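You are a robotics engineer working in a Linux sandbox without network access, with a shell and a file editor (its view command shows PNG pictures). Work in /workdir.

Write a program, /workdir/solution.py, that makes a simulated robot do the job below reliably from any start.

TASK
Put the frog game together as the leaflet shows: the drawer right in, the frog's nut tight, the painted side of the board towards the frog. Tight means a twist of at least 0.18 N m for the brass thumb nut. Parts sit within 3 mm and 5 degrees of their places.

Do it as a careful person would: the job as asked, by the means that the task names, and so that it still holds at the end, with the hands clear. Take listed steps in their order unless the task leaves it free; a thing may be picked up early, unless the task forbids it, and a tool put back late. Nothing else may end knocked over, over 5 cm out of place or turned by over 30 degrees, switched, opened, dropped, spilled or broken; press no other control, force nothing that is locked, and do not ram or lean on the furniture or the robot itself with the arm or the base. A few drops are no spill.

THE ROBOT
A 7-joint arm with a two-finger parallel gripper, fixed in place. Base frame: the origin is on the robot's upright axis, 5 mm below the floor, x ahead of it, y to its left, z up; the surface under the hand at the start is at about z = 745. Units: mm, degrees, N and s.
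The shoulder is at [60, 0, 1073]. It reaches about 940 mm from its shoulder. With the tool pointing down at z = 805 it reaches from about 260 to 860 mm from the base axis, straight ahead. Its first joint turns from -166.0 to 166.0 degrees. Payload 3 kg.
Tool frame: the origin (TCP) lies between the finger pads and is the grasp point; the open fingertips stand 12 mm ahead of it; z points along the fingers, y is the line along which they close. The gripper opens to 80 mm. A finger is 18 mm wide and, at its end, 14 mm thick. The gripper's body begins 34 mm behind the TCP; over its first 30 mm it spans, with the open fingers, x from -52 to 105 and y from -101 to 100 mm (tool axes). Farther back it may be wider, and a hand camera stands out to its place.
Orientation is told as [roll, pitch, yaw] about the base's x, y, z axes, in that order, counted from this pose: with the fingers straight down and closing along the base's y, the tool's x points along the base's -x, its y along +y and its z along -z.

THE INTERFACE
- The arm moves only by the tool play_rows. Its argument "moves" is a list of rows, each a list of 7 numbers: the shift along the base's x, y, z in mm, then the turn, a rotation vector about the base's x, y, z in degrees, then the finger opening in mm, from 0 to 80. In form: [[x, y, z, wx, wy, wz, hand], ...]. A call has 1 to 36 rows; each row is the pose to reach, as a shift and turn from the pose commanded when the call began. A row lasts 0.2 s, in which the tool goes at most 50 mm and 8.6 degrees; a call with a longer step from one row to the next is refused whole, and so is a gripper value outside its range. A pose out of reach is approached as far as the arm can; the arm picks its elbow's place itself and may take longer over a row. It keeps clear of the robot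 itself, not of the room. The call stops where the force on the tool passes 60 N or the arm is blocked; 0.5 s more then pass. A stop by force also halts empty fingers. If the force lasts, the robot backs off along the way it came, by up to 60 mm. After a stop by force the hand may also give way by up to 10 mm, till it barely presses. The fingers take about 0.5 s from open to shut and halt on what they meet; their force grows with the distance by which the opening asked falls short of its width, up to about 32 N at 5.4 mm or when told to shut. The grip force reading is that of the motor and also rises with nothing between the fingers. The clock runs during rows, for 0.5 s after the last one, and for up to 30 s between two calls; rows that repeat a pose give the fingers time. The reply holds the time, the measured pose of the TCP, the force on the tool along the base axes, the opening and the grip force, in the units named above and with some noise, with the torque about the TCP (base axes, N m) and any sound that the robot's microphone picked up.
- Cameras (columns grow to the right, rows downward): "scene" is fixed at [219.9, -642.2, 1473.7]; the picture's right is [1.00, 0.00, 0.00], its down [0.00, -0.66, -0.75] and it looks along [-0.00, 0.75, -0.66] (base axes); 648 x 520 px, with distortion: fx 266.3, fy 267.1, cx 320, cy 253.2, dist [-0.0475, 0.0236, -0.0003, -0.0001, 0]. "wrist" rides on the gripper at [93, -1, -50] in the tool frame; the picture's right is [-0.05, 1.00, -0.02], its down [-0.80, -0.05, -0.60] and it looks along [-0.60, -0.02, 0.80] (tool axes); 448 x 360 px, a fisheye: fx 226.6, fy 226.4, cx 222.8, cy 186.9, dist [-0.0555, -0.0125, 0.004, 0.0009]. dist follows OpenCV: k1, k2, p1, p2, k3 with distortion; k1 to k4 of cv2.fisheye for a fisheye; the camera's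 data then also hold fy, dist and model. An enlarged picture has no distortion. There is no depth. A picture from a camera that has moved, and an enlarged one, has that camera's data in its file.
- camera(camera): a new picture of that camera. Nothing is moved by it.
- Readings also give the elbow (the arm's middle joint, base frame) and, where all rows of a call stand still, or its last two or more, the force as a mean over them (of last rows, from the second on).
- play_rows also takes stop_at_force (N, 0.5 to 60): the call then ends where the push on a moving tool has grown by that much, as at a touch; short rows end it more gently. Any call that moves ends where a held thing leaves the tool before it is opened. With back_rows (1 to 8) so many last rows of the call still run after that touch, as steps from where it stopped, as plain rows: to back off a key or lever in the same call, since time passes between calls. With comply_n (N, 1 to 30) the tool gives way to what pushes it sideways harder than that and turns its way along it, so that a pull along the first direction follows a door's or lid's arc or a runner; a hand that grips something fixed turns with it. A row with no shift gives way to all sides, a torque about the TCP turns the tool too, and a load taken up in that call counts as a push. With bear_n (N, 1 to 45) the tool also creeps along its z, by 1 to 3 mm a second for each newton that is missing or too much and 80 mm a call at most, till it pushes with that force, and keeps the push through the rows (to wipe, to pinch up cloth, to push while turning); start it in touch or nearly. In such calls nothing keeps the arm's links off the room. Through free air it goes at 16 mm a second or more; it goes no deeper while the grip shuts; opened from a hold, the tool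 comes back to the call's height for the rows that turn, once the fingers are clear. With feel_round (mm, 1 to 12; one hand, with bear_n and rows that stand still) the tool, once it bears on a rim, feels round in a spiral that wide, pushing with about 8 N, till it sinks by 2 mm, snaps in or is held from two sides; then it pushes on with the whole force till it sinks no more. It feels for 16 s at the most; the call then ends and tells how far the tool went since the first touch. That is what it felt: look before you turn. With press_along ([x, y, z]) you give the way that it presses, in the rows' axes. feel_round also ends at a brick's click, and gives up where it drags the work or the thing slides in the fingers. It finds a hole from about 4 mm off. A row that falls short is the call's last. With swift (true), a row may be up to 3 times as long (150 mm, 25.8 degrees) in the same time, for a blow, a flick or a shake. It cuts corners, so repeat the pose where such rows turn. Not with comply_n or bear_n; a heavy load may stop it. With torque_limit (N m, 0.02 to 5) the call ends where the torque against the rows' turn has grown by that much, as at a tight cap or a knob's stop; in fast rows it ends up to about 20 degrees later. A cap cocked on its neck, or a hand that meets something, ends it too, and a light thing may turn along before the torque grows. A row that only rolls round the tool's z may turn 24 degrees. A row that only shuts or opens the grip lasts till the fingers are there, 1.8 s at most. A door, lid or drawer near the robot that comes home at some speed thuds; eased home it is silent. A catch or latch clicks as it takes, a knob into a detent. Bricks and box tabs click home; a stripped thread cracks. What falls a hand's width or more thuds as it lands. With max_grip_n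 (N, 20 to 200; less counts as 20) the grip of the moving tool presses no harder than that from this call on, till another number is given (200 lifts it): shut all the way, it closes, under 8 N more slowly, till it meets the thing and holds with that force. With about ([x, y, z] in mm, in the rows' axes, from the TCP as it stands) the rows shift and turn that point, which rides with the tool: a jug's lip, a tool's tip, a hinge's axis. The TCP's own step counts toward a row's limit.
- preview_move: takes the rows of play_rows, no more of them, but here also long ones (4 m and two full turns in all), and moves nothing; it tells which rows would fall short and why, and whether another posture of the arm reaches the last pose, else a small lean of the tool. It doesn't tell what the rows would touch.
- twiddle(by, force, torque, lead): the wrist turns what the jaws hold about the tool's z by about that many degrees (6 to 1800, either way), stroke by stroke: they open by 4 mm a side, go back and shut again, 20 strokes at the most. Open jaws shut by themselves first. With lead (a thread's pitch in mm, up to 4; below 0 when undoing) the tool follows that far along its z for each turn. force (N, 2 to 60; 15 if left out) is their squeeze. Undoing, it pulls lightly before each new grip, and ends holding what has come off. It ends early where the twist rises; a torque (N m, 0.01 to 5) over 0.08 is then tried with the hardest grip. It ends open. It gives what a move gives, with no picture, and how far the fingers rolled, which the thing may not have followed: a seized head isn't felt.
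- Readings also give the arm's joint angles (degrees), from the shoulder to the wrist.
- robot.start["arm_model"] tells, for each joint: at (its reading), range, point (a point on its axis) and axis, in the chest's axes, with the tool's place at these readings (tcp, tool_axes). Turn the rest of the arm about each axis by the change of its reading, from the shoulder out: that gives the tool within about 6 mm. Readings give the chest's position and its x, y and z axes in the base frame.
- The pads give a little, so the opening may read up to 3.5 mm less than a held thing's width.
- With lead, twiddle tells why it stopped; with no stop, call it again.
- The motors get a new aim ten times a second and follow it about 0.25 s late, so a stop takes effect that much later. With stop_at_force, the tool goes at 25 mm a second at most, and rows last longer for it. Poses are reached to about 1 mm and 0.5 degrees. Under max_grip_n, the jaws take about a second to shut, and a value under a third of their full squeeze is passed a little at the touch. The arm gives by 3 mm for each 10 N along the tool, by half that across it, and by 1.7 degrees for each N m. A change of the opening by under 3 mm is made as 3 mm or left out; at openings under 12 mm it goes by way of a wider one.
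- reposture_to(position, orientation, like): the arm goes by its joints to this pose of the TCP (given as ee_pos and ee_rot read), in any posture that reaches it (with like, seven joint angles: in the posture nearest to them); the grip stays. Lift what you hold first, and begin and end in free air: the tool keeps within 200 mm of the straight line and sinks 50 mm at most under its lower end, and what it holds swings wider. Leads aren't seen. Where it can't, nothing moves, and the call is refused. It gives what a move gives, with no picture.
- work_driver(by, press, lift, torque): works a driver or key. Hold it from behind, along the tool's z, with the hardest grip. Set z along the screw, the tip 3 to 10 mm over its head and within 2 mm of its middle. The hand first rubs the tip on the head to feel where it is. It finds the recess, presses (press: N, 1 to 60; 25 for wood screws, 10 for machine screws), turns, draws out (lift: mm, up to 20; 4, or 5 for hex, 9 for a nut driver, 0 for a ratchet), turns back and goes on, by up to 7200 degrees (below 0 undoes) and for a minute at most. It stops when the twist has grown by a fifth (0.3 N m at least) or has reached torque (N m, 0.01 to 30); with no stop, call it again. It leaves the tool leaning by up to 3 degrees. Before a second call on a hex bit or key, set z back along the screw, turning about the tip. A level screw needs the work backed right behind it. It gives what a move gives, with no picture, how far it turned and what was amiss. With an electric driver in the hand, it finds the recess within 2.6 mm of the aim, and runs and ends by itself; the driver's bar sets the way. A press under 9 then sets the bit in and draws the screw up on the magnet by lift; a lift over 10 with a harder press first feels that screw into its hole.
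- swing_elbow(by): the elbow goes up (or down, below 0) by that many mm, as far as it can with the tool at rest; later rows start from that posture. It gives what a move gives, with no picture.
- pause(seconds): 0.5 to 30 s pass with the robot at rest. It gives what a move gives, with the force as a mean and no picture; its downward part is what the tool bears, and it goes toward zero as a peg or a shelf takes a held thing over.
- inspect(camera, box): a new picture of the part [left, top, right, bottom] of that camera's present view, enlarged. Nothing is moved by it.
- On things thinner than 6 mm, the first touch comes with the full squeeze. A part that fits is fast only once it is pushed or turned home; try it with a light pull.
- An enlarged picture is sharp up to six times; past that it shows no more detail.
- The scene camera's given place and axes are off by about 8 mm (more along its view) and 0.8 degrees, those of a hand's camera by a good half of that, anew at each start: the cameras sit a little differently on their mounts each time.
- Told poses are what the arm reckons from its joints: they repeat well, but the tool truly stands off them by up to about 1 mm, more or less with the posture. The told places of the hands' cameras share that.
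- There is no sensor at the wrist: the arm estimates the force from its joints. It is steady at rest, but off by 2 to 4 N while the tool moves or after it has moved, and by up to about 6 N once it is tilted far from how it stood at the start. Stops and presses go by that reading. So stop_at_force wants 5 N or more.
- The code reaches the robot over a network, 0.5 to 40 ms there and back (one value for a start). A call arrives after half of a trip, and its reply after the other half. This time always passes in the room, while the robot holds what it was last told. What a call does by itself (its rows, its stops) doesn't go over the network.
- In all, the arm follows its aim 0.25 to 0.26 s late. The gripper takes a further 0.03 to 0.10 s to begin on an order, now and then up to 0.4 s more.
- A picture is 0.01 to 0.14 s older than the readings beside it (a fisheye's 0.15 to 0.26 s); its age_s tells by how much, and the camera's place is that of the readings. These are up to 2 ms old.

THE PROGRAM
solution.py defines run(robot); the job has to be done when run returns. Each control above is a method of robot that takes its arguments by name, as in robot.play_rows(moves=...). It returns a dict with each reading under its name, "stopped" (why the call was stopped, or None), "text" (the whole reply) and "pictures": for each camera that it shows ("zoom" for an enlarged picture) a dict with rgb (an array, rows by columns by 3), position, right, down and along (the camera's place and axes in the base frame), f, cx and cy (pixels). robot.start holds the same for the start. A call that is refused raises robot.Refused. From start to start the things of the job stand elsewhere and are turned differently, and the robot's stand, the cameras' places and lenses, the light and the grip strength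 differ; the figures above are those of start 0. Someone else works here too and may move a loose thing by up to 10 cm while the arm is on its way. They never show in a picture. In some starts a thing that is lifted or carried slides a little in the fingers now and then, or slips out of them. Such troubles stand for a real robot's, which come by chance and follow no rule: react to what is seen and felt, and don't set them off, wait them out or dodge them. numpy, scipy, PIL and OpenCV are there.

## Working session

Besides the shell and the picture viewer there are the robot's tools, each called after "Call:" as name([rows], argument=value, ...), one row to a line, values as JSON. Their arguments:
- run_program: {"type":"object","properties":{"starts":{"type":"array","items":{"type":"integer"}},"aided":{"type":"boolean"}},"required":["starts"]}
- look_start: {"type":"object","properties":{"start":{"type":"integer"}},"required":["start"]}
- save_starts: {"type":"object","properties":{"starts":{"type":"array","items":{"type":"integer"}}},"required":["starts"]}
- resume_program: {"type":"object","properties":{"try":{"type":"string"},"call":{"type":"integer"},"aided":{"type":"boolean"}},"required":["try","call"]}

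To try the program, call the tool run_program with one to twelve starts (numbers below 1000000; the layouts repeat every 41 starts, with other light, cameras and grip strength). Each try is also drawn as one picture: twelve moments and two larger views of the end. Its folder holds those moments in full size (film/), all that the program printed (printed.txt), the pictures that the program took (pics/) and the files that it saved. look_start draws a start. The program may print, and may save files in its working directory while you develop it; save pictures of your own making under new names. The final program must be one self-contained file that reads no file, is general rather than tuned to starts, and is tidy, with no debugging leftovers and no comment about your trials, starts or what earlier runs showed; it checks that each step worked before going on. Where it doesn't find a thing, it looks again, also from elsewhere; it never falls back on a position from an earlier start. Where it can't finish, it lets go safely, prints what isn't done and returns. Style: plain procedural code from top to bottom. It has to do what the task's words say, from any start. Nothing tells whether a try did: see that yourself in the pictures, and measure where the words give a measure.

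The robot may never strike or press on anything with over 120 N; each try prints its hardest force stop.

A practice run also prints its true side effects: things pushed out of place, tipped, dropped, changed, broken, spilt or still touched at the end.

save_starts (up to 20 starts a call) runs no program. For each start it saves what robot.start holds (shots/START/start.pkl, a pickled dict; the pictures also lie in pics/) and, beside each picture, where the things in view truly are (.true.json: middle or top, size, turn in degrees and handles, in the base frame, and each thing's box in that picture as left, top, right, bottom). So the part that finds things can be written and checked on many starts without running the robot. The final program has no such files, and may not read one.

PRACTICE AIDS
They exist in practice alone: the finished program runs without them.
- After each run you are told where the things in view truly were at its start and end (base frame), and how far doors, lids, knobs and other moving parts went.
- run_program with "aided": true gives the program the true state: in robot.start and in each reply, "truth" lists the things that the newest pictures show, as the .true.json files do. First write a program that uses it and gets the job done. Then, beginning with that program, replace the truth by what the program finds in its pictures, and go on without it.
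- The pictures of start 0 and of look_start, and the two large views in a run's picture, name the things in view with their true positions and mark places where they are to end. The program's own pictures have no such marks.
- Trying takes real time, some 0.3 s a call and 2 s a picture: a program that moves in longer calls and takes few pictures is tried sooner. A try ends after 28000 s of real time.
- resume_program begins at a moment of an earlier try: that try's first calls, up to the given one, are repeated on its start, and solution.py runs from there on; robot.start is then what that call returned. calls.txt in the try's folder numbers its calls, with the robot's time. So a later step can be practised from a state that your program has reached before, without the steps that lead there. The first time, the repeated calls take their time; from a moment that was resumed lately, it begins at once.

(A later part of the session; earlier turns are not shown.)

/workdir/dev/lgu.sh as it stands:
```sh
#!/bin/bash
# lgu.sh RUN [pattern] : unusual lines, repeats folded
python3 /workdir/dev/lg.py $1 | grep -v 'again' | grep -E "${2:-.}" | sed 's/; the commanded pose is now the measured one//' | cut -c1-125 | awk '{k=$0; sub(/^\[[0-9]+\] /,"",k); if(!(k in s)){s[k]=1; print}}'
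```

Call:
run_program(starts=[120,121,122,123,124,125,126,127,128,129,130,131])

```text
start 120: the program ran to its end; ended at 963 s after 460 calls; force stops 0; side effects: none; picture: runs/044_start120/film.png
truly, at the start (base frame, mm): frog game case middle [475.0, 505.0, 792.0], turned -47.0 degrees; scoring drawer middle [149.0, 624.0, 754.0], turned -94.0 degrees; green frog middle [461.0, 256.0, 761.0], turned 62.0 degrees; paddle wheel middle [305.0, 381.0, 744.0], turned -24.0 degrees; painted back board middle [738.0, 354.0, 799.0], turned 144.0 degrees; brass hoop middle [574.0, 336.0, 770.0], turned 131.0 degrees; brass hoop middle [634.0, 266.0, 770.0], turned 131.0 degrees; brass thumb nut middle [555.0, 126.0, 738.0], turned 86.0 degrees
truly, at the end (base frame, mm): frog game case middle [426.0, 509.0, 792.0], turned -129.0 degrees; scoring drawer middle [416.0, 518.0, 763.0], turned -129.0 degrees; green frog middle [429.0, 486.0, 832.0], turned -129.0 degrees; paddle wheel middle [391.0, 538.0, 830.0], turned 51.0 degrees; painted back board middle [480.0, 466.0, 863.0], turned -129.0 degrees; brass hoop middle [339.0, 475.0, 824.0], turned -129.0 degrees; brass hoop middle [442.0, 602.0, 824.0], turned -128.0 degrees; brass thumb nut middle [402.0, 447.0, 813.0], turned 154.0 degrees; leaflet middle [637.0, 699.0, 863.0], turned -36.0 degrees; drilled block middle [603.0, 301.0, 740.0], turned -49.0 degrees

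start 121: the program ran to its end; ended at 1044 s after 516 calls; force stops 0; side effects: none; picture: runs/044_start121/film.png
truly, at the start (base frame, mm): frog game case middle [457.0, 355.0, 804.0], turned 74.0 degrees; scoring drawer middle [215.0, 550.0, 765.0], turned -178.0 degrees; green frog middle [596.0, 155.0, 772.0], turned 113.0 degrees; paddle wheel middle [382.0, 742.0, 755.0], turned 17.0 degrees; painted back board middle [731.0, 345.0, 810.0], turned 123.0 degrees; brass hoop middle [650.0, 290.0, 782.0], turned 126.0 degrees; brass hoop middle [705.0, 214.0, 782.0], turned 126.0 degrees; brass thumb nut middle [673.0, 124.0, 749.0], turned 75.0 degrees
truly, at the end (base frame, mm): frog game case middle [451.0, 374.0, 804.0], turned -144.0 degrees; scoring drawer middle [443.0, 386.0, 774.0], turned -144.0 degrees; green frog middle [446.0, 351.0, 844.0], turned -144.0 degrees; paddle wheel middle [424.0, 412.0, 842.0], turned 36.0 degrees; painted back board middle [492.0, 319.0, 875.0], turned -144.0 degrees; brass hoop middle [357.0, 364.0, 835.0], turned -145.0 degrees; brass hoop middle [492.0, 458.0, 835.0], turned -144.0 degrees; brass thumb nut middle [411.0, 320.0, 825.0], turned -72.0 degrees; leaflet middle [734.0, 585.0, 876.0], turned -45.0 degrees; grooved block middle [731.0, 345.0, 756.0], turned -56.0 degrees

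start 122: the program ran to its end; ended at 1455 s after 683 calls; force stops 0; side effects: none; picture: runs/044_start122/film.png
truly, at the start (base frame, mm): frog game case middle [624.0, 449.0, 800.0], turned 32.0 degrees; scoring drawer middle [456.0, 666.0, 764.0], turned 92.0 degrees; green frog middle [596.0, 188.0, 771.0], turned -87.0 degrees; paddle wheel middle [443.0, 345.0, 755.0], turned 41.0 degrees; painted back board middle [843.0, 220.0, 807.0], turned 104.0 degrees; brass hoop middle [689.0, 219.0, 780.0], turned 146.0 degrees; brass hoop middle [761.0, 171.0, 780.0], turned 146.0 degrees; brass thumb nut middle [803.0, 5.0, 750.0], turned 143.0 degrees; drilled block middle [725.0, 195.0, 751.0], turned -34.0 degrees
truly, at the end (base frame, mm): frog game case middle [665.0, 385.0, 800.0], turned -130.0 degrees; scoring drawer middle [655.0, 394.0, 773.0], turned -130.0 degrees; green frog middle [667.0, 364.0, 838.0], turned -130.0 degrees; paddle wheel middle [631.0, 412.0, 836.0], turned -129.0 degrees; painted back board middle [843.0, 220.0, 807.0], turned 104.0 degrees; brass hoop middle [689.0, 219.0, 780.0], turned 146.0 degrees; brass hoop middle [681.0, 473.0, 830.0], turned 51.0 degrees; brass thumb nut middle [642.0, 327.0, 820.0], turned -62.0 degrees; drilled block middle [725.0, 195.0, 751.0], turned -34.0 degrees
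Not fitted: second hoop, board

start 123: the program ran to its end; ended at 1227 s after 582 calls; force stops 0; side effects: none; picture: runs/044_start123/film.png
truly, at the start (base frame, mm): frog game case middle [574.0, 318.0, 808.0], turned -62.0 degrees; scoring drawer middle [323.0, 625.0, 769.0], turned 159.0 degrees; green frog middle [604.0, -6.0, 776.0], turned 107.0 degrees; paddle wheel middle [471.0, 194.0, 759.0], turned -27.0 degrees; painted back board middle [835.0, 96.0, 815.0], turned 99.0 degrees; brass hoop middle [665.0, 83.0, 786.0], turned 137.0 degrees; brass hoop middle [736.0, 18.0, 786.0], turned 137.0 degrees; brass thumb nut middle [642.0, -191.0, 752.0], turned 133.0 degrees
truly, at the end (base frame, mm): frog game case middle [577.0, 318.0, 808.0], turned -62.0 degrees; scoring drawer middle [563.0, 312.0, 778.0], turned -62.0 degrees; green frog middle [600.0, 310.0, 850.0], turned -62.0 degrees; paddle wheel middle [535.0, 295.0, 848.0], turned -62.0 degrees; painted back board middle [640.0, 351.0, 882.0], turned -62.0 degrees; brass hoop middle [574.0, 220.0, 841.0], turned 118.0 degrees; brass hoop middle [495.0, 371.0, 841.0], turned -62.0 degrees; brass thumb nut middle [627.0, 269.0, 830.0], turned -47.0 degrees; leaflet middle [754.0, 500.0, 887.0], turned -55.0 degrees; drilled block middle [700.0, 50.0, 754.0], turned -43.0 degrees; grooved block middle [834.0, 96.0, 759.0], turned -81.0 degrees

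start 124: the program ran to its end; ended at 903 s after 460 calls; force stops 0; side effects: none; picture: runs/044_start124/film.png
truly, at the start (base frame, mm): frog game case middle [606.0, 215.0, 810.0], turned -40.0 degrees; scoring drawer middle [369.0, 476.0, 771.0], turned -147.0 degrees; green frog middle [650.0, -142.0, 778.0], turned -111.0 degrees; paddle wheel middle [714.0, 508.0, 761.0], turned -116.0 degrees; painted back board middle [867.0, -2.0, 817.0], turned 142.0 degrees; brass hoop middle [755.0, -29.0, 788.0], turned 102.0 degrees; brass hoop middle [774.0, -122.0, 788.0], turned 102.0 degrees; brass thumb nut middle [746.0, -188.0, 755.0], turned 3.0 degrees; drilled block middle [764.0, -76.0, 757.0], turned -78.0 degrees
truly, at the end (base frame, mm): frog game case middle [609.0, 219.0, 810.0], turned -40.0 degrees; scoring drawer middle [599.0, 209.0, 780.0], turned -40.0 degrees; green frog middle [633.0, 221.0, 851.0], turned -40.0 degrees; paddle wheel middle [578.0, 182.0, 849.0], turned -40.0 degrees; painted back board middle [655.0, 273.0, 883.0], turned -40.0 degrees; brass hoop middle [642.0, 129.0, 842.0], turned 140.0 degrees; brass hoop middle [514.0, 238.0, 842.0], turned 140.0 degrees; brass thumb nut middle [672.0, 193.0, 832.0], turned 28.0 degrees; drilled block middle [764.0, -76.0, 757.0], turned -78.0 degrees; leaflet middle [920.0, 314.0, 876.0], turned -56.0 degrees; grooved block middle [867.0, -2.0, 761.0], turned -38.0 degrees

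start 125: the program ran to its end; ended at 907 s after 450 calls; force stops 0; side effects: none; picture: runs/044_start125/film.png
truly, at the start (base frame, mm): frog game case middle [529.0, 445.0, 795.0], turned -65.0 degrees; scoring drawer middle [397.0, 758.0, 758.0], turned -144.0 degrees; green frog middle [583.0, 92.0, 765.0], turned 148.0 degrees; paddle wheel middle [680.0, 484.0, 748.0], turned 162.0 degrees; painted back board middle [800.0, 221.0, 801.0], turned 116.0 degrees; brass hoop middle [678.0, 195.0, 774.0], turned 114.0 degrees; brass hoop middle [714.0, 113.0, 774.0], turned 114.0 degrees; brass thumb nut middle [779.0, -21.0, 742.0], turned -86.0 degrees
truly, at the end (base frame, mm): frog game case middle [496.0, 410.0, 795.0], turned -65.0 degrees; scoring drawer middle [484.0, 405.0, 767.0], turned -65.0 degrees; green frog middle [517.0, 402.0, 833.0], turned -65.0 degrees; paddle wheel middle [455.0, 391.0, 832.0], turned 115.0 degrees; painted back board middle [556.0, 438.0, 863.0], turned -65.0 degrees; brass hoop middle [489.0, 320.0, 825.0], turned -65.0 degrees; brass hoop middle [422.0, 464.0, 825.0], turned 114.0 degrees; brass thumb nut middle [540.0, 363.0, 815.0], turned -113.0 degrees; drilled block middle [696.0, 154.0, 744.0], turned -66.0 degrees

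start 126: the program ran to its end; ended at 892 s after 413 calls; force stops 0; side effects: none; picture: runs/044_start126/film.png
truly, at the start (base frame, mm): frog game case middle [442.0, 356.0, 796.0], turned 83.0 degrees; scoring drawer middle [122.0, 557.0, 761.0], turned -54.0 degrees; green frog middle [598.0, 194.0, 768.0], turned 121.0 degrees; paddle wheel middle [336.0, 664.0, 752.0], turned 23.0 degrees; painted back board middle [698.0, 273.0, 802.0], turned 115.0 degrees; brass hoop middle [549.0, 102.0, 776.0], turned -13.0 degrees; brass hoop middle [466.0, 121.0, 776.0], turned -13.0 degrees; brass thumb nut middle [802.0, 154.0, 747.0], turned 58.0 degrees; drilled block middle [508.0, 112.0, 749.0], turned 167.0 degrees; leaflet middle [611.0, 606.0, 870.0], turned -47.0 degrees
truly, at the end (base frame, mm): frog game case middle [345.0, 320.0, 796.0], turned 129.0 degrees; scoring drawer middle [355.0, 328.0, 770.0], turned 129.0 degrees; green frog middle [323.0, 322.0, 833.0], turned 129.0 degrees; paddle wheel middle [378.0, 346.0, 831.0], turned -51.0 degrees; painted back board middle [296.0, 280.0, 862.0], turned 129.0 degrees; brass hoop middle [425.0, 288.0, 825.0], turned -51.0 degrees; brass hoop middle [330.0, 406.0, 825.0], turned 129.0 degrees; brass thumb nut middle [293.0, 353.0, 816.0], turned -67.0 degrees; drilled block middle [508.0, 111.0, 749.0], turned 167.0 degrees; leaflet middle [611.0, 606.0, 870.0], turned -47.0 degrees; grooved block middle [699.0, 274.0, 752.0], turned -65.0 degrees

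start 127: the program ran to its end; ended at 871 s after 433 calls; force stops 0; side effects: none; picture: runs/044_start127/film.png
truly, at the start (base frame, mm): frog game case middle [388.0, 604.0, 795.0], turned -49.0 degrees; scoring drawer middle [119.0, 763.0, 759.0], turned -110.0 degrees; green frog middle [542.0, 307.0, 766.0], turned -16.0 degrees; paddle wheel middle [249.0, 509.0, 750.0], turned 106.0 degrees; painted back board middle [632.0, 487.0, 802.0], turned 128.0 degrees; brass hoop middle [522.0, 435.0, 775.0], turned 154.0 degrees; brass hoop middle [600.0, 397.0, 775.0], turned 154.0 degrees; brass thumb nut middle [714.0, 312.0, 744.0], turned 153.0 degrees; drilled block middle [561.0, 416.0, 746.0], turned -26.0 degrees
truly, at the end (base frame, mm): frog game case middle [418.0, 599.0, 795.0], turned -123.0 degrees; scoring drawer middle [407.0, 607.0, 768.0], turned -123.0 degrees; green frog middle [422.0, 577.0, 833.0], turned -123.0 degrees; paddle wheel middle [383.0, 624.0, 831.0], turned 57.0 degrees; painted back board middle [473.0, 564.0, 862.0], turned -123.0 degrees; brass hoop middle [339.0, 558.0, 825.0], turned 57.0 degrees; brass hoop middle [424.0, 688.0, 825.0], turned -123.0 degrees; brass thumb nut middle [401.0, 538.0, 815.0], turned 129.0 degrees; leaflet middle [600.0, 769.0, 871.0], turned -35.0 degrees; drilled block middle [561.0, 416.0, 746.0], turned -26.0 degrees; grooved block middle [632.0, 487.0, 750.0], turned -52.0 degrees

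start 128: the program ran to its end; ended at 921 s after 428 calls; force stops 0; side effects: none; picture: runs/044_start128/film.png
truly, at the start (base frame, mm): frog game case middle [559.0, 474.0, 790.0], turned -43.0 degrees; scoring drawer middle [343.0, 659.0, 753.0], turned 57.0 degrees; green frog middle [703.0, 241.0, 760.0], turned 139.0 degrees; paddle wheel middle [360.0, 371.0, 744.0], turned -124.0 degrees; painted back board middle [795.0, 330.0, 797.0], turned 110.0 degrees; brass hoop middle [589.0, 198.0, 769.0], turned 94.0 degrees; brass hoop middle [595.0, 109.0, 769.0], turned 94.0 degrees; brass thumb nut middle [661.0, 33.0, 738.0], turned -117.0 degrees; drilled block middle [592.0, 154.0, 740.0], turned -86.0 degrees
truly, at the end (base frame, mm): frog game case middle [571.0, 454.0, 790.0], turned -138.0 degrees; scoring drawer middle [562.0, 464.0, 762.0], turned -138.0 degrees; green frog middle [569.0, 432.0, 829.0], turned -139.0 degrees; paddle wheel middle [541.0, 488.0, 827.0], turned -139.0 degrees; painted back board middle [614.0, 403.0, 860.0], turned -138.0 degrees; brass hoop middle [482.0, 435.0, 821.0], turned -138.0 degrees; brass hoop middle [601.0, 541.0, 821.0], turned -138.0 degrees; brass thumb nut middle [538.0, 398.0, 811.0], turned -156.0 degrees; leaflet middle [721.0, 659.0, 855.0], turned -48.0 degrees; grooved block middle [805.0, 334.0, 744.0], turned -70.0 degrees

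start 129: the program ran to its end; ended at 891 s after 431 calls; force stops 0; side effects: none; picture: runs/044_start129/film.png
truly, at the start (base frame, mm): frog game case middle [604.0, 367.0, 801.0], turned 83.0 degrees; scoring drawer middle [365.0, 565.0, 764.0], turned -107.0 degrees; green frog middle [760.0, 90.0, 771.0], turned 148.0 degrees; paddle wheel middle [556.0, 613.0, 754.0], turned 52.0 degrees; painted back board middle [930.0, 135.0, 807.0], turned 118.0 degrees; brass hoop middle [634.0, 41.0, 780.0], turned 135.0 degrees; brass hoop middle [698.0, -23.0, 780.0], turned 135.0 degrees; brass thumb nut middle [746.0, -124.0, 748.0], turned 23.0 degrees
truly, at the end (base frame, mm): frog game case middle [559.0, 403.0, 801.0], turned 42.0 degrees; scoring drawer middle [568.0, 393.0, 773.0], turned 42.0 degrees; green frog middle [561.0, 426.0, 840.0], turned 42.0 degrees; paddle wheel middle [589.0, 370.0, 838.0], turned -138.0 degrees; painted back board middle [515.0, 454.0, 871.0], turned 42.0 degrees; brass hoop middle [649.0, 423.0, 832.0], turned -138.0 degrees; brass hoop middle [530.0, 316.0, 832.0], turned -138.0 degrees; brass thumb nut middle [592.0, 459.0, 821.0], turned 81.0 degrees; leaflet middle [874.0, 522.0, 867.0], turned -55.0 degrees; drilled block middle [665.0, 10.0, 750.0], turned -45.0 degrees

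start 130: the program ran to its end; ended at 949 s after 488 calls; force stops 0; side effects: none; picture: runs/044_start130/film.png
truly, at the start (base frame, mm): frog game case middle [441.0, 583.0, 797.0], turned -3.0 degrees; scoring drawer middle [180.0, 713.0, 758.0], turned -40.0 degrees; green frog middle [694.0, 406.0, 766.0], turned 138.0 degrees; paddle wheel middle [373.0, 442.0, 749.0], turned 137.0 degrees; painted back board middle [735.0, 495.0, 803.0], turned 128.0 degrees; brass hoop middle [679.0, 271.0, 775.0], turned 2.0 degrees; brass hoop middle [587.0, 267.0, 775.0], turned 2.0 degrees; brass thumb nut middle [781.0, 219.0, 743.0], turned 176.0 degrees; drilled block middle [633.0, 269.0, 745.0], turned -178.0 degrees
truly, at the end (base frame, mm): frog game case middle [442.0, 590.0, 797.0], turned -3.0 degrees; scoring drawer middle [441.0, 576.0, 768.0], turned -3.0 degrees; green frog middle [460.0, 605.0, 836.0], turned -3.0 degrees; paddle wheel middle [440.0, 544.0, 835.0], turned 177.0 degrees; painted back board middle [446.0, 659.0, 868.0], turned -3.0 degrees; brass hoop middle [522.0, 540.0, 828.0], turned -3.0 degrees; brass hoop middle [358.0, 549.0, 828.0], turned -3.0 degrees; brass thumb nut middle [507.0, 607.0, 818.0], turned 160.0 degrees; leaflet middle [616.0, 777.0, 868.0], turned -33.0 degrees; grooved block middle [752.0, 509.0, 749.0], turned -52.0 degrees; drilled block middle [633.0, 269.0, 745.0], turned -178.0 degrees

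start 131: the program ran to its end; ended at 1109 s after 553 calls; force stops 0; side effects: none; picture: runs/044_start131/film.png
truly, at the start (base frame, mm): frog game case middle [499.0, 346.0, 796.0], turned -19.0 degrees; scoring drawer middle [247.0, 598.0, 757.0], turned -129.0 degrees; green frog middle [560.0, 52.0, 764.0], turned 17.0 degrees; paddle wheel middle [455.0, 654.0, 747.0], turned 160.0 degrees; painted back board middle [750.0, 230.0, 803.0], turned 141.0 degrees; brass hoop middle [646.0, 120.0, 774.0], turned 136.0 degrees; brass hoop middle [714.0, 53.0, 774.0], turned 136.0 degrees; brass thumb nut middle [603.0, -7.0, 741.0], turned 136.0 degrees
truly, at the end (base frame, mm): frog game case middle [467.0, 379.0, 796.0], turned -23.0 degrees; scoring drawer middle [460.0, 366.0, 766.0], turned -23.0 degrees; green frog middle [489.0, 387.0, 837.0], turned -24.0 degrees; paddle wheel middle [448.0, 336.0, 836.0], turned 157.0 degrees; painted back board middle [494.0, 445.0, 870.0], turned -23.0 degrees; brass hoop middle [526.0, 302.0, 829.0], turned 156.0 degrees; brass hoop middle [370.0, 369.0, 829.0], turned 157.0 degrees; brass thumb nut middle [535.0, 373.0, 818.0], turned -153.0 degrees; grooved block middle [750.0, 230.0, 747.0], turned -39.0 degrees; drilled block middle [680.0, 87.0, 743.0], turned -44.0 degrees; leaflet middle [735.0, 576.0, 861.0], turned -62.0 degrees
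```

```bash
cd /workdir && dev/lgu.sh 044_start122 | head -60; ls runs/044_start122; wc -l src/* dev/build.sh; cat dev/build.sh
```

```text
== 044_start122
[52] [3.6 1.0 8.0 -0.1 0.0 -0.25] 0.97 743.09 0.56 0.14 0.87 0.61 0.88 0.62 0.56
[52] room 62.21 16.01 5910.93
[52] slide 35 180.00
[69] room 15.96 15.96 15.96
[98] stance [27.4 27.4 -86.94] 4 7.46
[103] pushed -0.6 [-3.6 5.1 -1.3]
[108] 108_look_case [0.3 5.3 -0.2 -0. -0. -0.03] 0.97
[263] twiddled 7.1 [-0.9 0.2 0.7 0.3 -0.1 -19.66] 35.90
[265] twiddled 7.3 [0.3 0.3 -0.3 0.0 -0.1 -1.26] 35.50
[267] twiddled 7.5 [-0. 0.7 -0.4 0.0 -0.1 -1.26] 35.60
[269] twiddled 7.6 [-0.2 0.5 -0.1 0.0 -0.1 -2.36] 35.50
[275] 275_look_case [2.6 0.9 -0.0 -0. -0. -0.42] 0.95
[358] 358_look_second_hoop [-0.7 0.0 -0. 0. 0. -1.07] 0.22
[361] 361_look_second_hoop [2.2 5.4 0. -0. 0. 9.55] 0.14
[361] AMISS second hoop
[386] 386_look_second_hoop [0.2 -0.3 -0. -0. 0. -2.95] 0.23
[389] 389_look_second_hoop [0.3 5.7 0. 0. 0. 9.78] 0.16
[413] 413_look_second_hoop [-1.1 0.4 -0. 0. -0. -3.44] 0.29
[416] 416_look_second_hoop [-0.7 5.8 0. 0. 0. 10.04] 0.17
[440] 440_look_second_hoop [0.0 -0.3 -0. 0. -0. -1.89] 0.23
[443] 443_look_second_hoop [-0.1 5.6 0. 0. 0. 9.69] 0.17
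[468] 468_look_second_hoop [-0.3 -0.3 0. 0. -0. -2.63] 0.29
[471] 471_look_second_hoop [-1.6 5.7 0. 0. 0. 9.81] 0.15
[495] 495_look_second_hoop [-0.6 -0.3 -0. 0. -0. -1.09] 0.23
[498] 498_look_second_hoop [1.7 5.7 0. -0. 0. 9.56] 0.17
[522] 522_look_second_hoop [-0.3 -0.5 0. 0. -0. -1.23] 0.23
[525] 525_look_second_hoop [1.0 5.6 0. 0. 0. 9.49] 0.16
[550] 550_look_second_hoop [-0.1 -0.3 -0. 0. -0. -2.78] 0.29
[553] 553_look_second_hoop [0.6 5.7 0. 0. -0. 9.16] 0.16
[577] 577_look_second_hoop [-0.0 0.5 -0. 0. -0. -2.21] 0.24
[580] 580_look_second_hoop [2.1 5.1 0. 0. 0. 9.52] 0.14
[604] 604_look_second_hoop [0.0 -0.2 0. -0. -0. -1.71] 0.21
[607] 607_look_second_hoop [1.4 5.4 0. 0. 0. 9.09] 0.14
[632] 632_look_second_hoop [0.1 -0.4 -0. 0. -0. -2.66] 0.28
[635] 635_look_second_hoop [2.9 5.5 0. 0. 0. 9.97] 0.16
[659] 659_look_second_hoop [-0.2 -0.0 -0. -0. -0. -1.13] 0.21
[662] 662_look_second_hoop [0.0 5.8 0. -0. 0. 10.31] 0.18
008_seam.pkl
010_seam.pkl
016_sv.pkl
019_sv.pkl
022_sv.pkl
025_cal.pkl
028_cal.pkl
031_cal.pkl
034_cal.pkl
037_ov.pkl
040_ov.pkl
043_ov.pkl
046_ov.pkl
049_ov.pkl
052_ov.pkl
052_step_drawer.pkl
055_look_case.pkl
069_look_case.pkl
072_look_case.pkl
075_look_drawer.pkl
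078_look_drawer.pkl
086_held_drawer.pkl
089_held_drawer.pkl
098_look_case.pkl
101_look_case.pkl
108_look_case.pkl
110_sits_drawer.pkl
110_step_frog.pkl
113_look_frog.pkl
116_look_frog.pkl
127_held_frog.pkl
129_look_case.pkl
133_held_frog.pkl
135_look_case.pkl
146_look_case.pkl
148_sits_frog.pkl
148_step_nut.pkl
151_look_nut.pkl
154_look_nut.pkl
163_held_nut.pkl
165_look_case.pkl
169_held_nut.pkl
171_look_case.pkl
275_look_case.pkl
277_sits_drawer.pkl
280_look_case.pkl
282_sits_drawer.pkl
285_look_case.pkl
287_sits_drawer.pkl
287_step_wheel.pkl
290_look_wheel.pkl
293_look_wheel.pkl
301_held_wheel.pkl
303_look_case.pkl
307_held_wheel.pkl
309_look_case.pkl
318_look_case.pkl
320_sits_wheel.pkl
320_step_first_hoop.pkl
323_look_first_hoop.pkl
326_look_first_hoop.pkl
337_held_first_hoop.pkl
339_look_case.pkl
343_held_first_hoop.pkl
345_look_case.pkl
353_look_case.pkl
355_sits_first_hoop.pkl
355_step_second_hoop.pkl
358_look_second_hoop.pkl
361_look_second_hoop.pkl
367_ov.pkl
370_ov.pkl
373_ov.pkl
376_ov.pkl
379_ov.pkl
382_ov.pkl
382_step_second_hoop.pkl
386_look_second_hoop.pkl
389_look_second_hoop.pkl
395_ov.pkl
398_ov.pkl
401_ov.pkl
404_ov.pkl
407_ov.pkl
410_ov.pkl
410_step_second_hoop.pkl
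413_look_second_hoop.pkl
416_look_second_hoop.pkl
422_ov.pkl
425_ov.pkl
428_ov.pkl
431_ov.pkl
434_ov.pkl
437_ov.pkl
437_step_second_hoop.pkl
440_look_second_hoop.pkl
443_look_second_hoop.pkl
449_ov.pkl
452_ov.pkl
455_ov.pkl
458_ov.pkl
461_ov.pkl
464_ov.pkl
464_step_second_hoop.pkl
468_look_second_hoop.pkl
471_look_second_hoop.pkl
477_ov.pkl
480_ov.pkl
483_ov.pkl
486_ov.pkl
489_ov.pkl
492_ov.pkl
492_step_second_hoop.pkl
495_look_second_hoop.pkl
498_look_second_hoop.pkl
504_ov.pkl
507_ov.pkl
510_ov.pkl
513_ov.pkl
516_ov.pkl
519_ov.pkl
519_step_second_hoop.pkl
522_look_second_hoop.pkl
525_look_second_hoop.pkl
531_ov.pkl
534_ov.pkl
537_ov.pkl
540_ov.pkl
543_ov.pkl
546_ov.pkl
546_step_second_hoop.pkl
550_look_second_hoop.pkl
553_look_second_hoop.pkl
559_ov.pkl
562_ov.pkl
565_ov.pkl
568_ov.pkl
571_ov.pkl
574_ov.pkl
574_step_second_hoop.pkl
577_look_second_hoop.pkl
580_look_second_hoop.pkl
586_ov.pkl
589_ov.pkl
592_ov.pkl
595_ov.pkl
598_ov.pkl
601_ov.pkl
601_step_second_hoop.pkl
604_look_second_hoop.pkl
607_look_second_hoop.pkl
613_ov.pkl
616_ov.pkl
619_ov.pkl
622_ov.pkl
625_ov.pkl
628_ov.pkl
628_step_second_hoop.pkl
632_look_second_hoop.pkl
635_look_second_hoop.pkl
641_ov.pkl
644_ov.pkl
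647_ov.pkl
650_ov.pkl
653_ov.pkl
656_ov.pkl
656_step_second_hoop.pkl
659_look_second_hoop.pkl
662_look_second_hoop.pkl
668_ov.pkl
671_ov.pkl
674_ov.pkl
677_ov.pkl
680_ov.pkl
683_ov.pkl
calls.txt
film
film.png
log.txt
pics
printed.txt
solution.py
   81 src/10_geom.py
   94 src/15_shapes.py
  128 src/20_motion.py
   94 src/25_clear.py
  280 src/30_pictures.py
  297 src/40_survey.py
  272 src/50_handling.py
  131 src/60_room.py
  286 src/70_job.py
   16 dev/build.sh
 1679 total
#!/bin/bash
# build.sh [final | resume RUN/NNN_step.pkl]
cd /workdir
if [ "$1" = final ]; then cat src/*.py | grep -v '# DEV$' > solution.py
else cat src/*.py dev/dbg.py > solution.py
 if [ "$1" = resume ]; then python3 - "$2" >> solution.py <<'P'
import pickle,sys,base64,zlib
d=pickle.load(open(sys.argv[1],'rb'))['W']; d.pop('edge scores',0); d.pop('truth',0)
print(f"""
def run(robot):
    import base64,zlib
    W.update(pickle.loads(zlib.decompress(base64.b64decode({base64.b64encode(zlib.compress(pickle.dumps(d)))!r})))); W['robot']=robot; call('pause',seconds=.5); work()
""")
P
 fi
fi
```

```bash
cd /workdir && ls; ls dev src; cat src/70_job.py
```

```text
__pycache__
dev
final_033.py
lay.py
pics
runs
shots
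solution.py
src
src_029
src_033
start0
dev:
base.py
boardtest.py
build.sh
cal.py
cal1.npy
cam.py
chk.py
dbg.py
e1.py
e10.py
e2.py
e3.py
e4.py
e5.py
e6.py
e7.py
e8.py
e8a.py
e9.py
e9a.py
ed.py
edge.py
final_036.py
heldtest.py
knob.py
lg.py
lg.sh
lgu.sh
m1.py
maps.py
meas.py
mont.py
off.py
old_edges.py
regleaf.py
reglies.py
regspot.py
show.py
sim.py
simdrop.py
sv.py
why.py

src:
10_geom.py
15_shapes.py
20_motion.py
25_clear.py
30_pictures.py
40_survey.py
50_handling.py
60_room.py
70_job.py
# ---------------------------------------------------------------- the steps of the leaflet

# The drawer comes up again, for a look, since the work on the case may shake it out a little.
STEPS = ["drawer", "frog", "nut", "drawer", "wheel", "first hoop", "second hoop", "board", "drawer"]
# How high over its seat a part first meets the case, and how low it comes once it has found its way in.
ENTRIES = {"frog": (16, 3.5), "nut": (12, 9.3), "wheel": (18, 3.5), "hoop": (11, 3), "board": (50, 6)}
# Where a part won't go in, these shifts along the hand's x and these turns are tried.
PROBES = [(0, 0), (0, 0), (1.2, 0), (-1.2, 0), (0, 1), (0, -1), (2.6, 0), (-2.6, 0), (4, 0), (-4, 0)]


def hand_for(name, pose_in_case):
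    return W["at"]["case"] @ pose_in_case @ inverse(W["held"][name])


def bring_over(name, grip, pose_in_case):
    """Carry the held part to high over a pose in the case, and measure both."""
    for _ in range(3):
        if travel(aloft(hand_for(name, pose_in_case))) or not measure_load(name, grip):
            return False
        if look("case"):
            return (trouble(hand_for(name, shift(z=1) @ grip["seat"]), grip["width"], W["at"]) < np.inf
                    and not travel(aloft(hand_for(name, pose_in_case))))
        find_again()
    return False


def lower_in(name, grip):
    """Lower the held part into its seat. True if it is felt to stop down there."""
    def height():
        return (W["hand"] - hand_for(name, grip["seat"]))[2, 3]

    mouth, low = np.array(ENTRIES[kind_of(name)]) * W["k"]
    above = shift(z=mouth + 5) @ grip["seat"]
    if not bring_over(name, grip, above):
        return False
    for x, yaw in PROBES:
        if height() < mouth + 5:
            move(shift(z=mouth + 8 - height()) @ W["hand"], step=5)
        elif feel(shift(z=3) @ hand_for(name, above)):
            move(shift(z=12) @ W["hand"], step=5)
        if not measure_load(name, grip):
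            return False
        if not look("case"):
            if not bring_over(name, grip, above):
                return False
            continue
        start = shift(*place(turn(z=yaw_of(W["hand"])), x * X)) @ hand_for(name, above @ turn(z=yaw))
        settle(start)
        touched = feel(shift(z=-1.2 * mouth - 11) @ start, force=8, step=2.5)
        if touched and holding(grip) and low < height() < mouth + 3 and name not in ("wheel", "board"):
            log("stuck", name, height())  # DEV
            play([np.zeros(6)] * 2, bear_n=12, feel_round=3, press_along=[0, 0, -1])
            touched = feel(shift(z=-10) @ W["hand"], force=8, step=2.5)
        log("lowered", name, (x, yaw), six(inverse(W["at"]["case"] @ grip["seat"]) @ W["hand"] @ W["held"][name]))  # DEV
        if touched and holding(grip) and height() < low:
            return True
    W["failed poses"].append(hand_for(name, grip["seat"]))
    return False


def screw_down():
    """Turn the nut down its stud, stroke by stroke, till it has stood a twist well over 0.18 N m four times."""
    grip = grips_of("nut")[0]
    if off_by(W["hand"], W["at"]["nut"] @ grip["hold"])[0] > 20:
        W["opening"] = grip["width"] + 12
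        if travel(aloft(W["at"]["nut"] @ grip["hold"])) or not look("case"):
            return False
        if not feel(*(shift(z=z) @ W["at"]["nut"] @ grip["hold"] for z in (30, 2))):
            fingers(0)
        if not holding(grip):
            let_go()
            if look("case"):
                give_up_for_lost("nut", W["at"]["nut"])
            return False
    seated, W["opening"] = W["at"]["nut"] @ grip["hold"], grip["width"] + 12
    start, stops = upright(*W["hand"][:3, 3], yaw_of(seated)), 0
    for turns in np.arange(0, 10, STROKE / 360):
        if turns:
            start[2, 3] = max(start[2, 3] - STROKE / 360, seated[2, 3])
            move(start, step_turn=8)
        torque = 0.28 if turns < 9 else 0.21  # smooth pads slip before the higher one
        stopped = call("twiddle", by=STROKE, force=60, torque=torque, lead=1.0)["stopped"]
        stops += "torque" in (stopped or "")
        if stops or not turns: log("twiddled", turns, six(inverse(seated) @ W["hand"]), W["gap"])  # DEV
        if stops == 4 or W["gap"] < grip["width"]:
            break
    let_go()
    return stops == 4


def start_drawer(grip):
    """Put the held drawer's back into the opening. True if it went in."""
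    def held_squarely():
        return measure_load("drawer", grip) and near(inverse(W["held"]["drawer"]), grip["hold"], 6, 3.5)

    before = drawer_in_by(-8)
    if travel(aloft(hand_for("drawer", before))) or not held_squarely() or feel(hand_for("drawer", before)):
        return False
    for side, up in ((0, 0), (0, -1.8), (1.2, 0), (-1.2, 0), (0, 1.8)):
        if not held_squarely():
            return False
        offset = shift(side, 0, up)
        settle(hand_for("drawer", offset @ before))
        if not feel(hand_for("drawer", offset @ drawer_in_by(15)), force=6, step=1.5):
            feel(hand_for("drawer", offset @ grip["seat"]), force=7, step=4)
        log("drawer", side, up, six(inverse(W["at"]["case"] @ grip["seat"]) @ W["hand"] @ W["held"]["drawer"]))  # DEV
        if off_by(W["hand"], hand_for("drawer", grip["seat"]))[0] < 20:
            return True
        move(hand_for("drawer", before), step=8)
    return False


def drawer_depth():
    """How far the drawer, as last seen, is in its opening; 0 if it isn't."""
    pose = inverse(W["at"]["case"] @ drawer_in_by(0)) @ W["at"]["drawer"]
    return pose[1, 3] if abs(pose[0, 3]) < 15 and abs(yaw_of(pose)) < 8 and 0 < pose[1, 3] < 200 else 0


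def push_drawer():
    """Push the drawer home by its knob, with the fingers shut, till the case itself begins to slide."""
    def pusher(y, stance):
        return W["at"]["case"] @ shift(0, y, 2 - 38 * k) @ stance

    def leeway(stance):
        return gaps_round(0, pusher(home, stance), all_but("drawer")).min()

    def awkward(stance):
        return max(4, trouble(pusher(out, stance), 0, W["at"]) + strain(pusher(home, stance)) + 12 / leeway(stance))

    k, depth, W["opening"] = W["k"], drawer_depth(), 0
    out, home = (depth - 10 if depth > 140 * k else min(depth, 55)) - 243 * k - 24, -95 * k - 10
    stances = [turn(x=lean) @ turn(z=yaw) for lean in (20, 14, 26, 35, 45) for yaw in (90, -90)]
    stance = min((stance for stance in stances if leeway(stance) > 0), key=awkward, default=None)
    if stance is not None: log("stance", six(stance)[3:], awkward(stance), leeway(stance))  # DEV
    if stance is None or travel(aloft(pusher(out, stance))) or not look("case") or feel(pusher(out, stance)):
        return False
    feel(pusher(home + 4, stance), force=25, step=4)
    short = home - place(inverse(W["at"]["case"]), W["hand"][:3, 3])[1]
    log("pushed", short, W["force"])  # DEV
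    W["at"]["drawer"] = W["at"]["case"] @ shift(y=-short * (short > 4)) @ seats_of("drawer")[0]
    move(shift(*(-20 * W["at"]["case"][:3, 1])) @ W["hand"], step=8)
    return short <= 4


def choose_grip(name):
    """A grip that does from where a part lies to its seat, after making room or laying it anew. None if it fails."""
    if name == "drawer" and not make_room():
        return None
    for _ in range(5):
        grip, cost = (None, np.inf) if upset(name) else easiest(grips_with_seats(name), name, W["at"])
        plan = cost > 60 and name not in ("board", *W["racked"]) and plan_laying(name, limit=cost - 30)
        if not plan:
            log("plan", name, cost, grip and (six(grip["take"]), yaw_of(grip["seat"])))  # DEV
            if grip or "first hoop" in W["seated"] or not make_room():  # that hoop bars the holes to slide the case by
                return grip
        elif not set_aside(name, *plan):
            break
    return None


def bring_in(name):
    """Take a part from where it is to its seat; the nut stays in the fingers. False if something went amiss."""
    grip = choose_grip(name)
    if grip is None:
        return False
    if name == "drawer":  # when held it hides the case from the camera, so the case is measured before and after
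        if travel(aloft(W["at"]["case"] @ grip["seat"] @ grip["hold"])) or not look("case"):
            return False
        if not pick_up(name, grip) or not start_drawer(grip):
            return False
        let_go()
        return look("case") and drawer_depth() > 10
    if not pick_up(name, grip) or not lower_in(name, grip):
        return False
    if name != "nut":
        let_go()
    W["held"].clear()
    W["at"][name] = W["at"]["case"] @ grip["seat"]
    return True


def give_up_for_lost(name, last_seen):
    """Have a part sought on the table next time, in any way that it may lie."""
    W["at"][name] = last_seen
    W["seated"].discard(name)
    W["held"].pop(name, None)
    W["racked"].pop(name, None)
    if kind_of(name) in TUMBLED:
        W["fallen"].add(name)


def sits_right(name, within=3.0):
    """Look whether a part is within so many mm of its seat, from up to three sides."""
    at, W["opening"] = W["at"], 80
    shown = "knob" if name == "drawer" else name
    slant, distance = {"drawer": (8, 230), "board": (40, 330)}.get(name, (25, 230))
    spins = {"wheel": range(0, 180, 15), "hoop": (0, -5, 5)}.get(kind_of(name), [0])
    for yaw in (90, 45, 135):
        look_from(points_of(shown, at[name]).mean(0), distance,
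                  yaw_of(at["case"]) + yaw + np.array([0, -30, 30, -60, 60]), slant)
        if not look("case"):
            find_again()
            continue
        pic = enlarged(around(shown, at[name], 15))
        pose, quality = max((fit([pic], shown, at[name] @ turn(x=spin), (3, 3, 0.03, 0.02, 0.02, 0.5), (3, 1.5, 1))
                             for spin in spins), key=lambda found: found[1])
        off = points_of(shown, pose).mean(0) - points_of(shown, at[name]).mean(0)
        off = np.linalg.norm(off @ at["case"][:3, 1] if name == "drawer" else off)
        dump(pic, "sits_" + name, (shown, pose))  # DEV
        log("sits", name, quality, off, tilt_of(pose), name == "board" and paint_in_front([pic], pose))  # DEV
        if quality < 0.3:
            continue
        if name == "board" and paint_in_front([pic], pose) < 0:
            at[name] = pose @ turn(z=180)
            return False
        if kind_of(name) == "hoop" and tilt_of(pose) > 3:
            at[name] = pose
            return False
        if off < within:
            return True
    give_up_for_lost(name, at[name])
    return False


def put_in(name):
    """One go at fitting a part, from where the last one left it."""
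    if name not in W["at"]:
        return False
    in_seat = any(near(W["at"][name], W["at"]["case"] @ seat, 0.1, 0.1) for seat in seats_of(name))
    if not (in_seat or (name == "drawer" and drawer_depth() > 10) or bring_in(name)):
        return False
    W["seated"].add(name)
    W["racked"].pop(name, None)
    W["fallen"].discard(name)
    if name == "drawer":
        return push_drawer() and sits_right(name, 2.2)
    if name == "nut":
        return screw_down()
    return sits_right(name)


def clear_hand():
    """Put back what the hand still holds, or note that it has fallen, and raise the hand."""
    for name in list(W["held"]):
        if name == "board" and W["gap"] > 2:  # its block may have come along a little as it was drawn out
            pics, old = overview(), W["at"]["groove"]
            pose = match(pics, "groove", rests_of("groove")[0], old[:3, 3], 70, yaw_of(old) + np.arange(-30, 31, 3))[1]
            W["at"]["groove"] = fit(pics, "groove", pose, FLAT, (8, 4, 2))[0]
            W["taken from"] = W["at"]["groove"] @ shift(z=STANDS_AT["board"] * W["k"])
        if W["gap"] < 2 or not put_down(name, W["taken from"]):
            give_up_for_lost(name, W["taken from"])
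    let_go()


def work():
    """Fit the parts in the leaflet's order, with several goes at each. Stops at the first that won't go in."""
    for name in STEPS:
        if name in W["done"] and not sits_right(name, 0.7):
            W["done"].remove(name)
        for _ in range(12 * (name not in W["done"])):
            dump(W["wide"], "step_" + name)  # DEV
            if put_in(name):
                W["done"].append(name)
                break
            log("AMISS", name)  # DEV
            clear_hand()
            find_again()
        if name not in W["done"]:
            return


def run(robot):
    W.update(robot=robot, opening=80, k=1.0, table=745.0, mount=np.zeros(6), overviews=0, at={}, held={},
             racked={"first hoop": -1, "second hoop": 1}, fallen=set(), seated=set(), done=[])
    W["failed poses"] = []
    try:
        call("pause", seconds=0.5)
        if survey():
            log(W["mount"], W["k"], W["table"], *W["scores"].values())  # DEV
            work()
    except robot.Refused as refusal:
        print("The robot refused a call:", refusal)
        with suppress(robot.Refused):
            clear_hand()
    if len(W["done"]) < len(SEATS):
        print("Not fitted:", ", ".join(name for name in SEATS if name not in W["done"]))
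```

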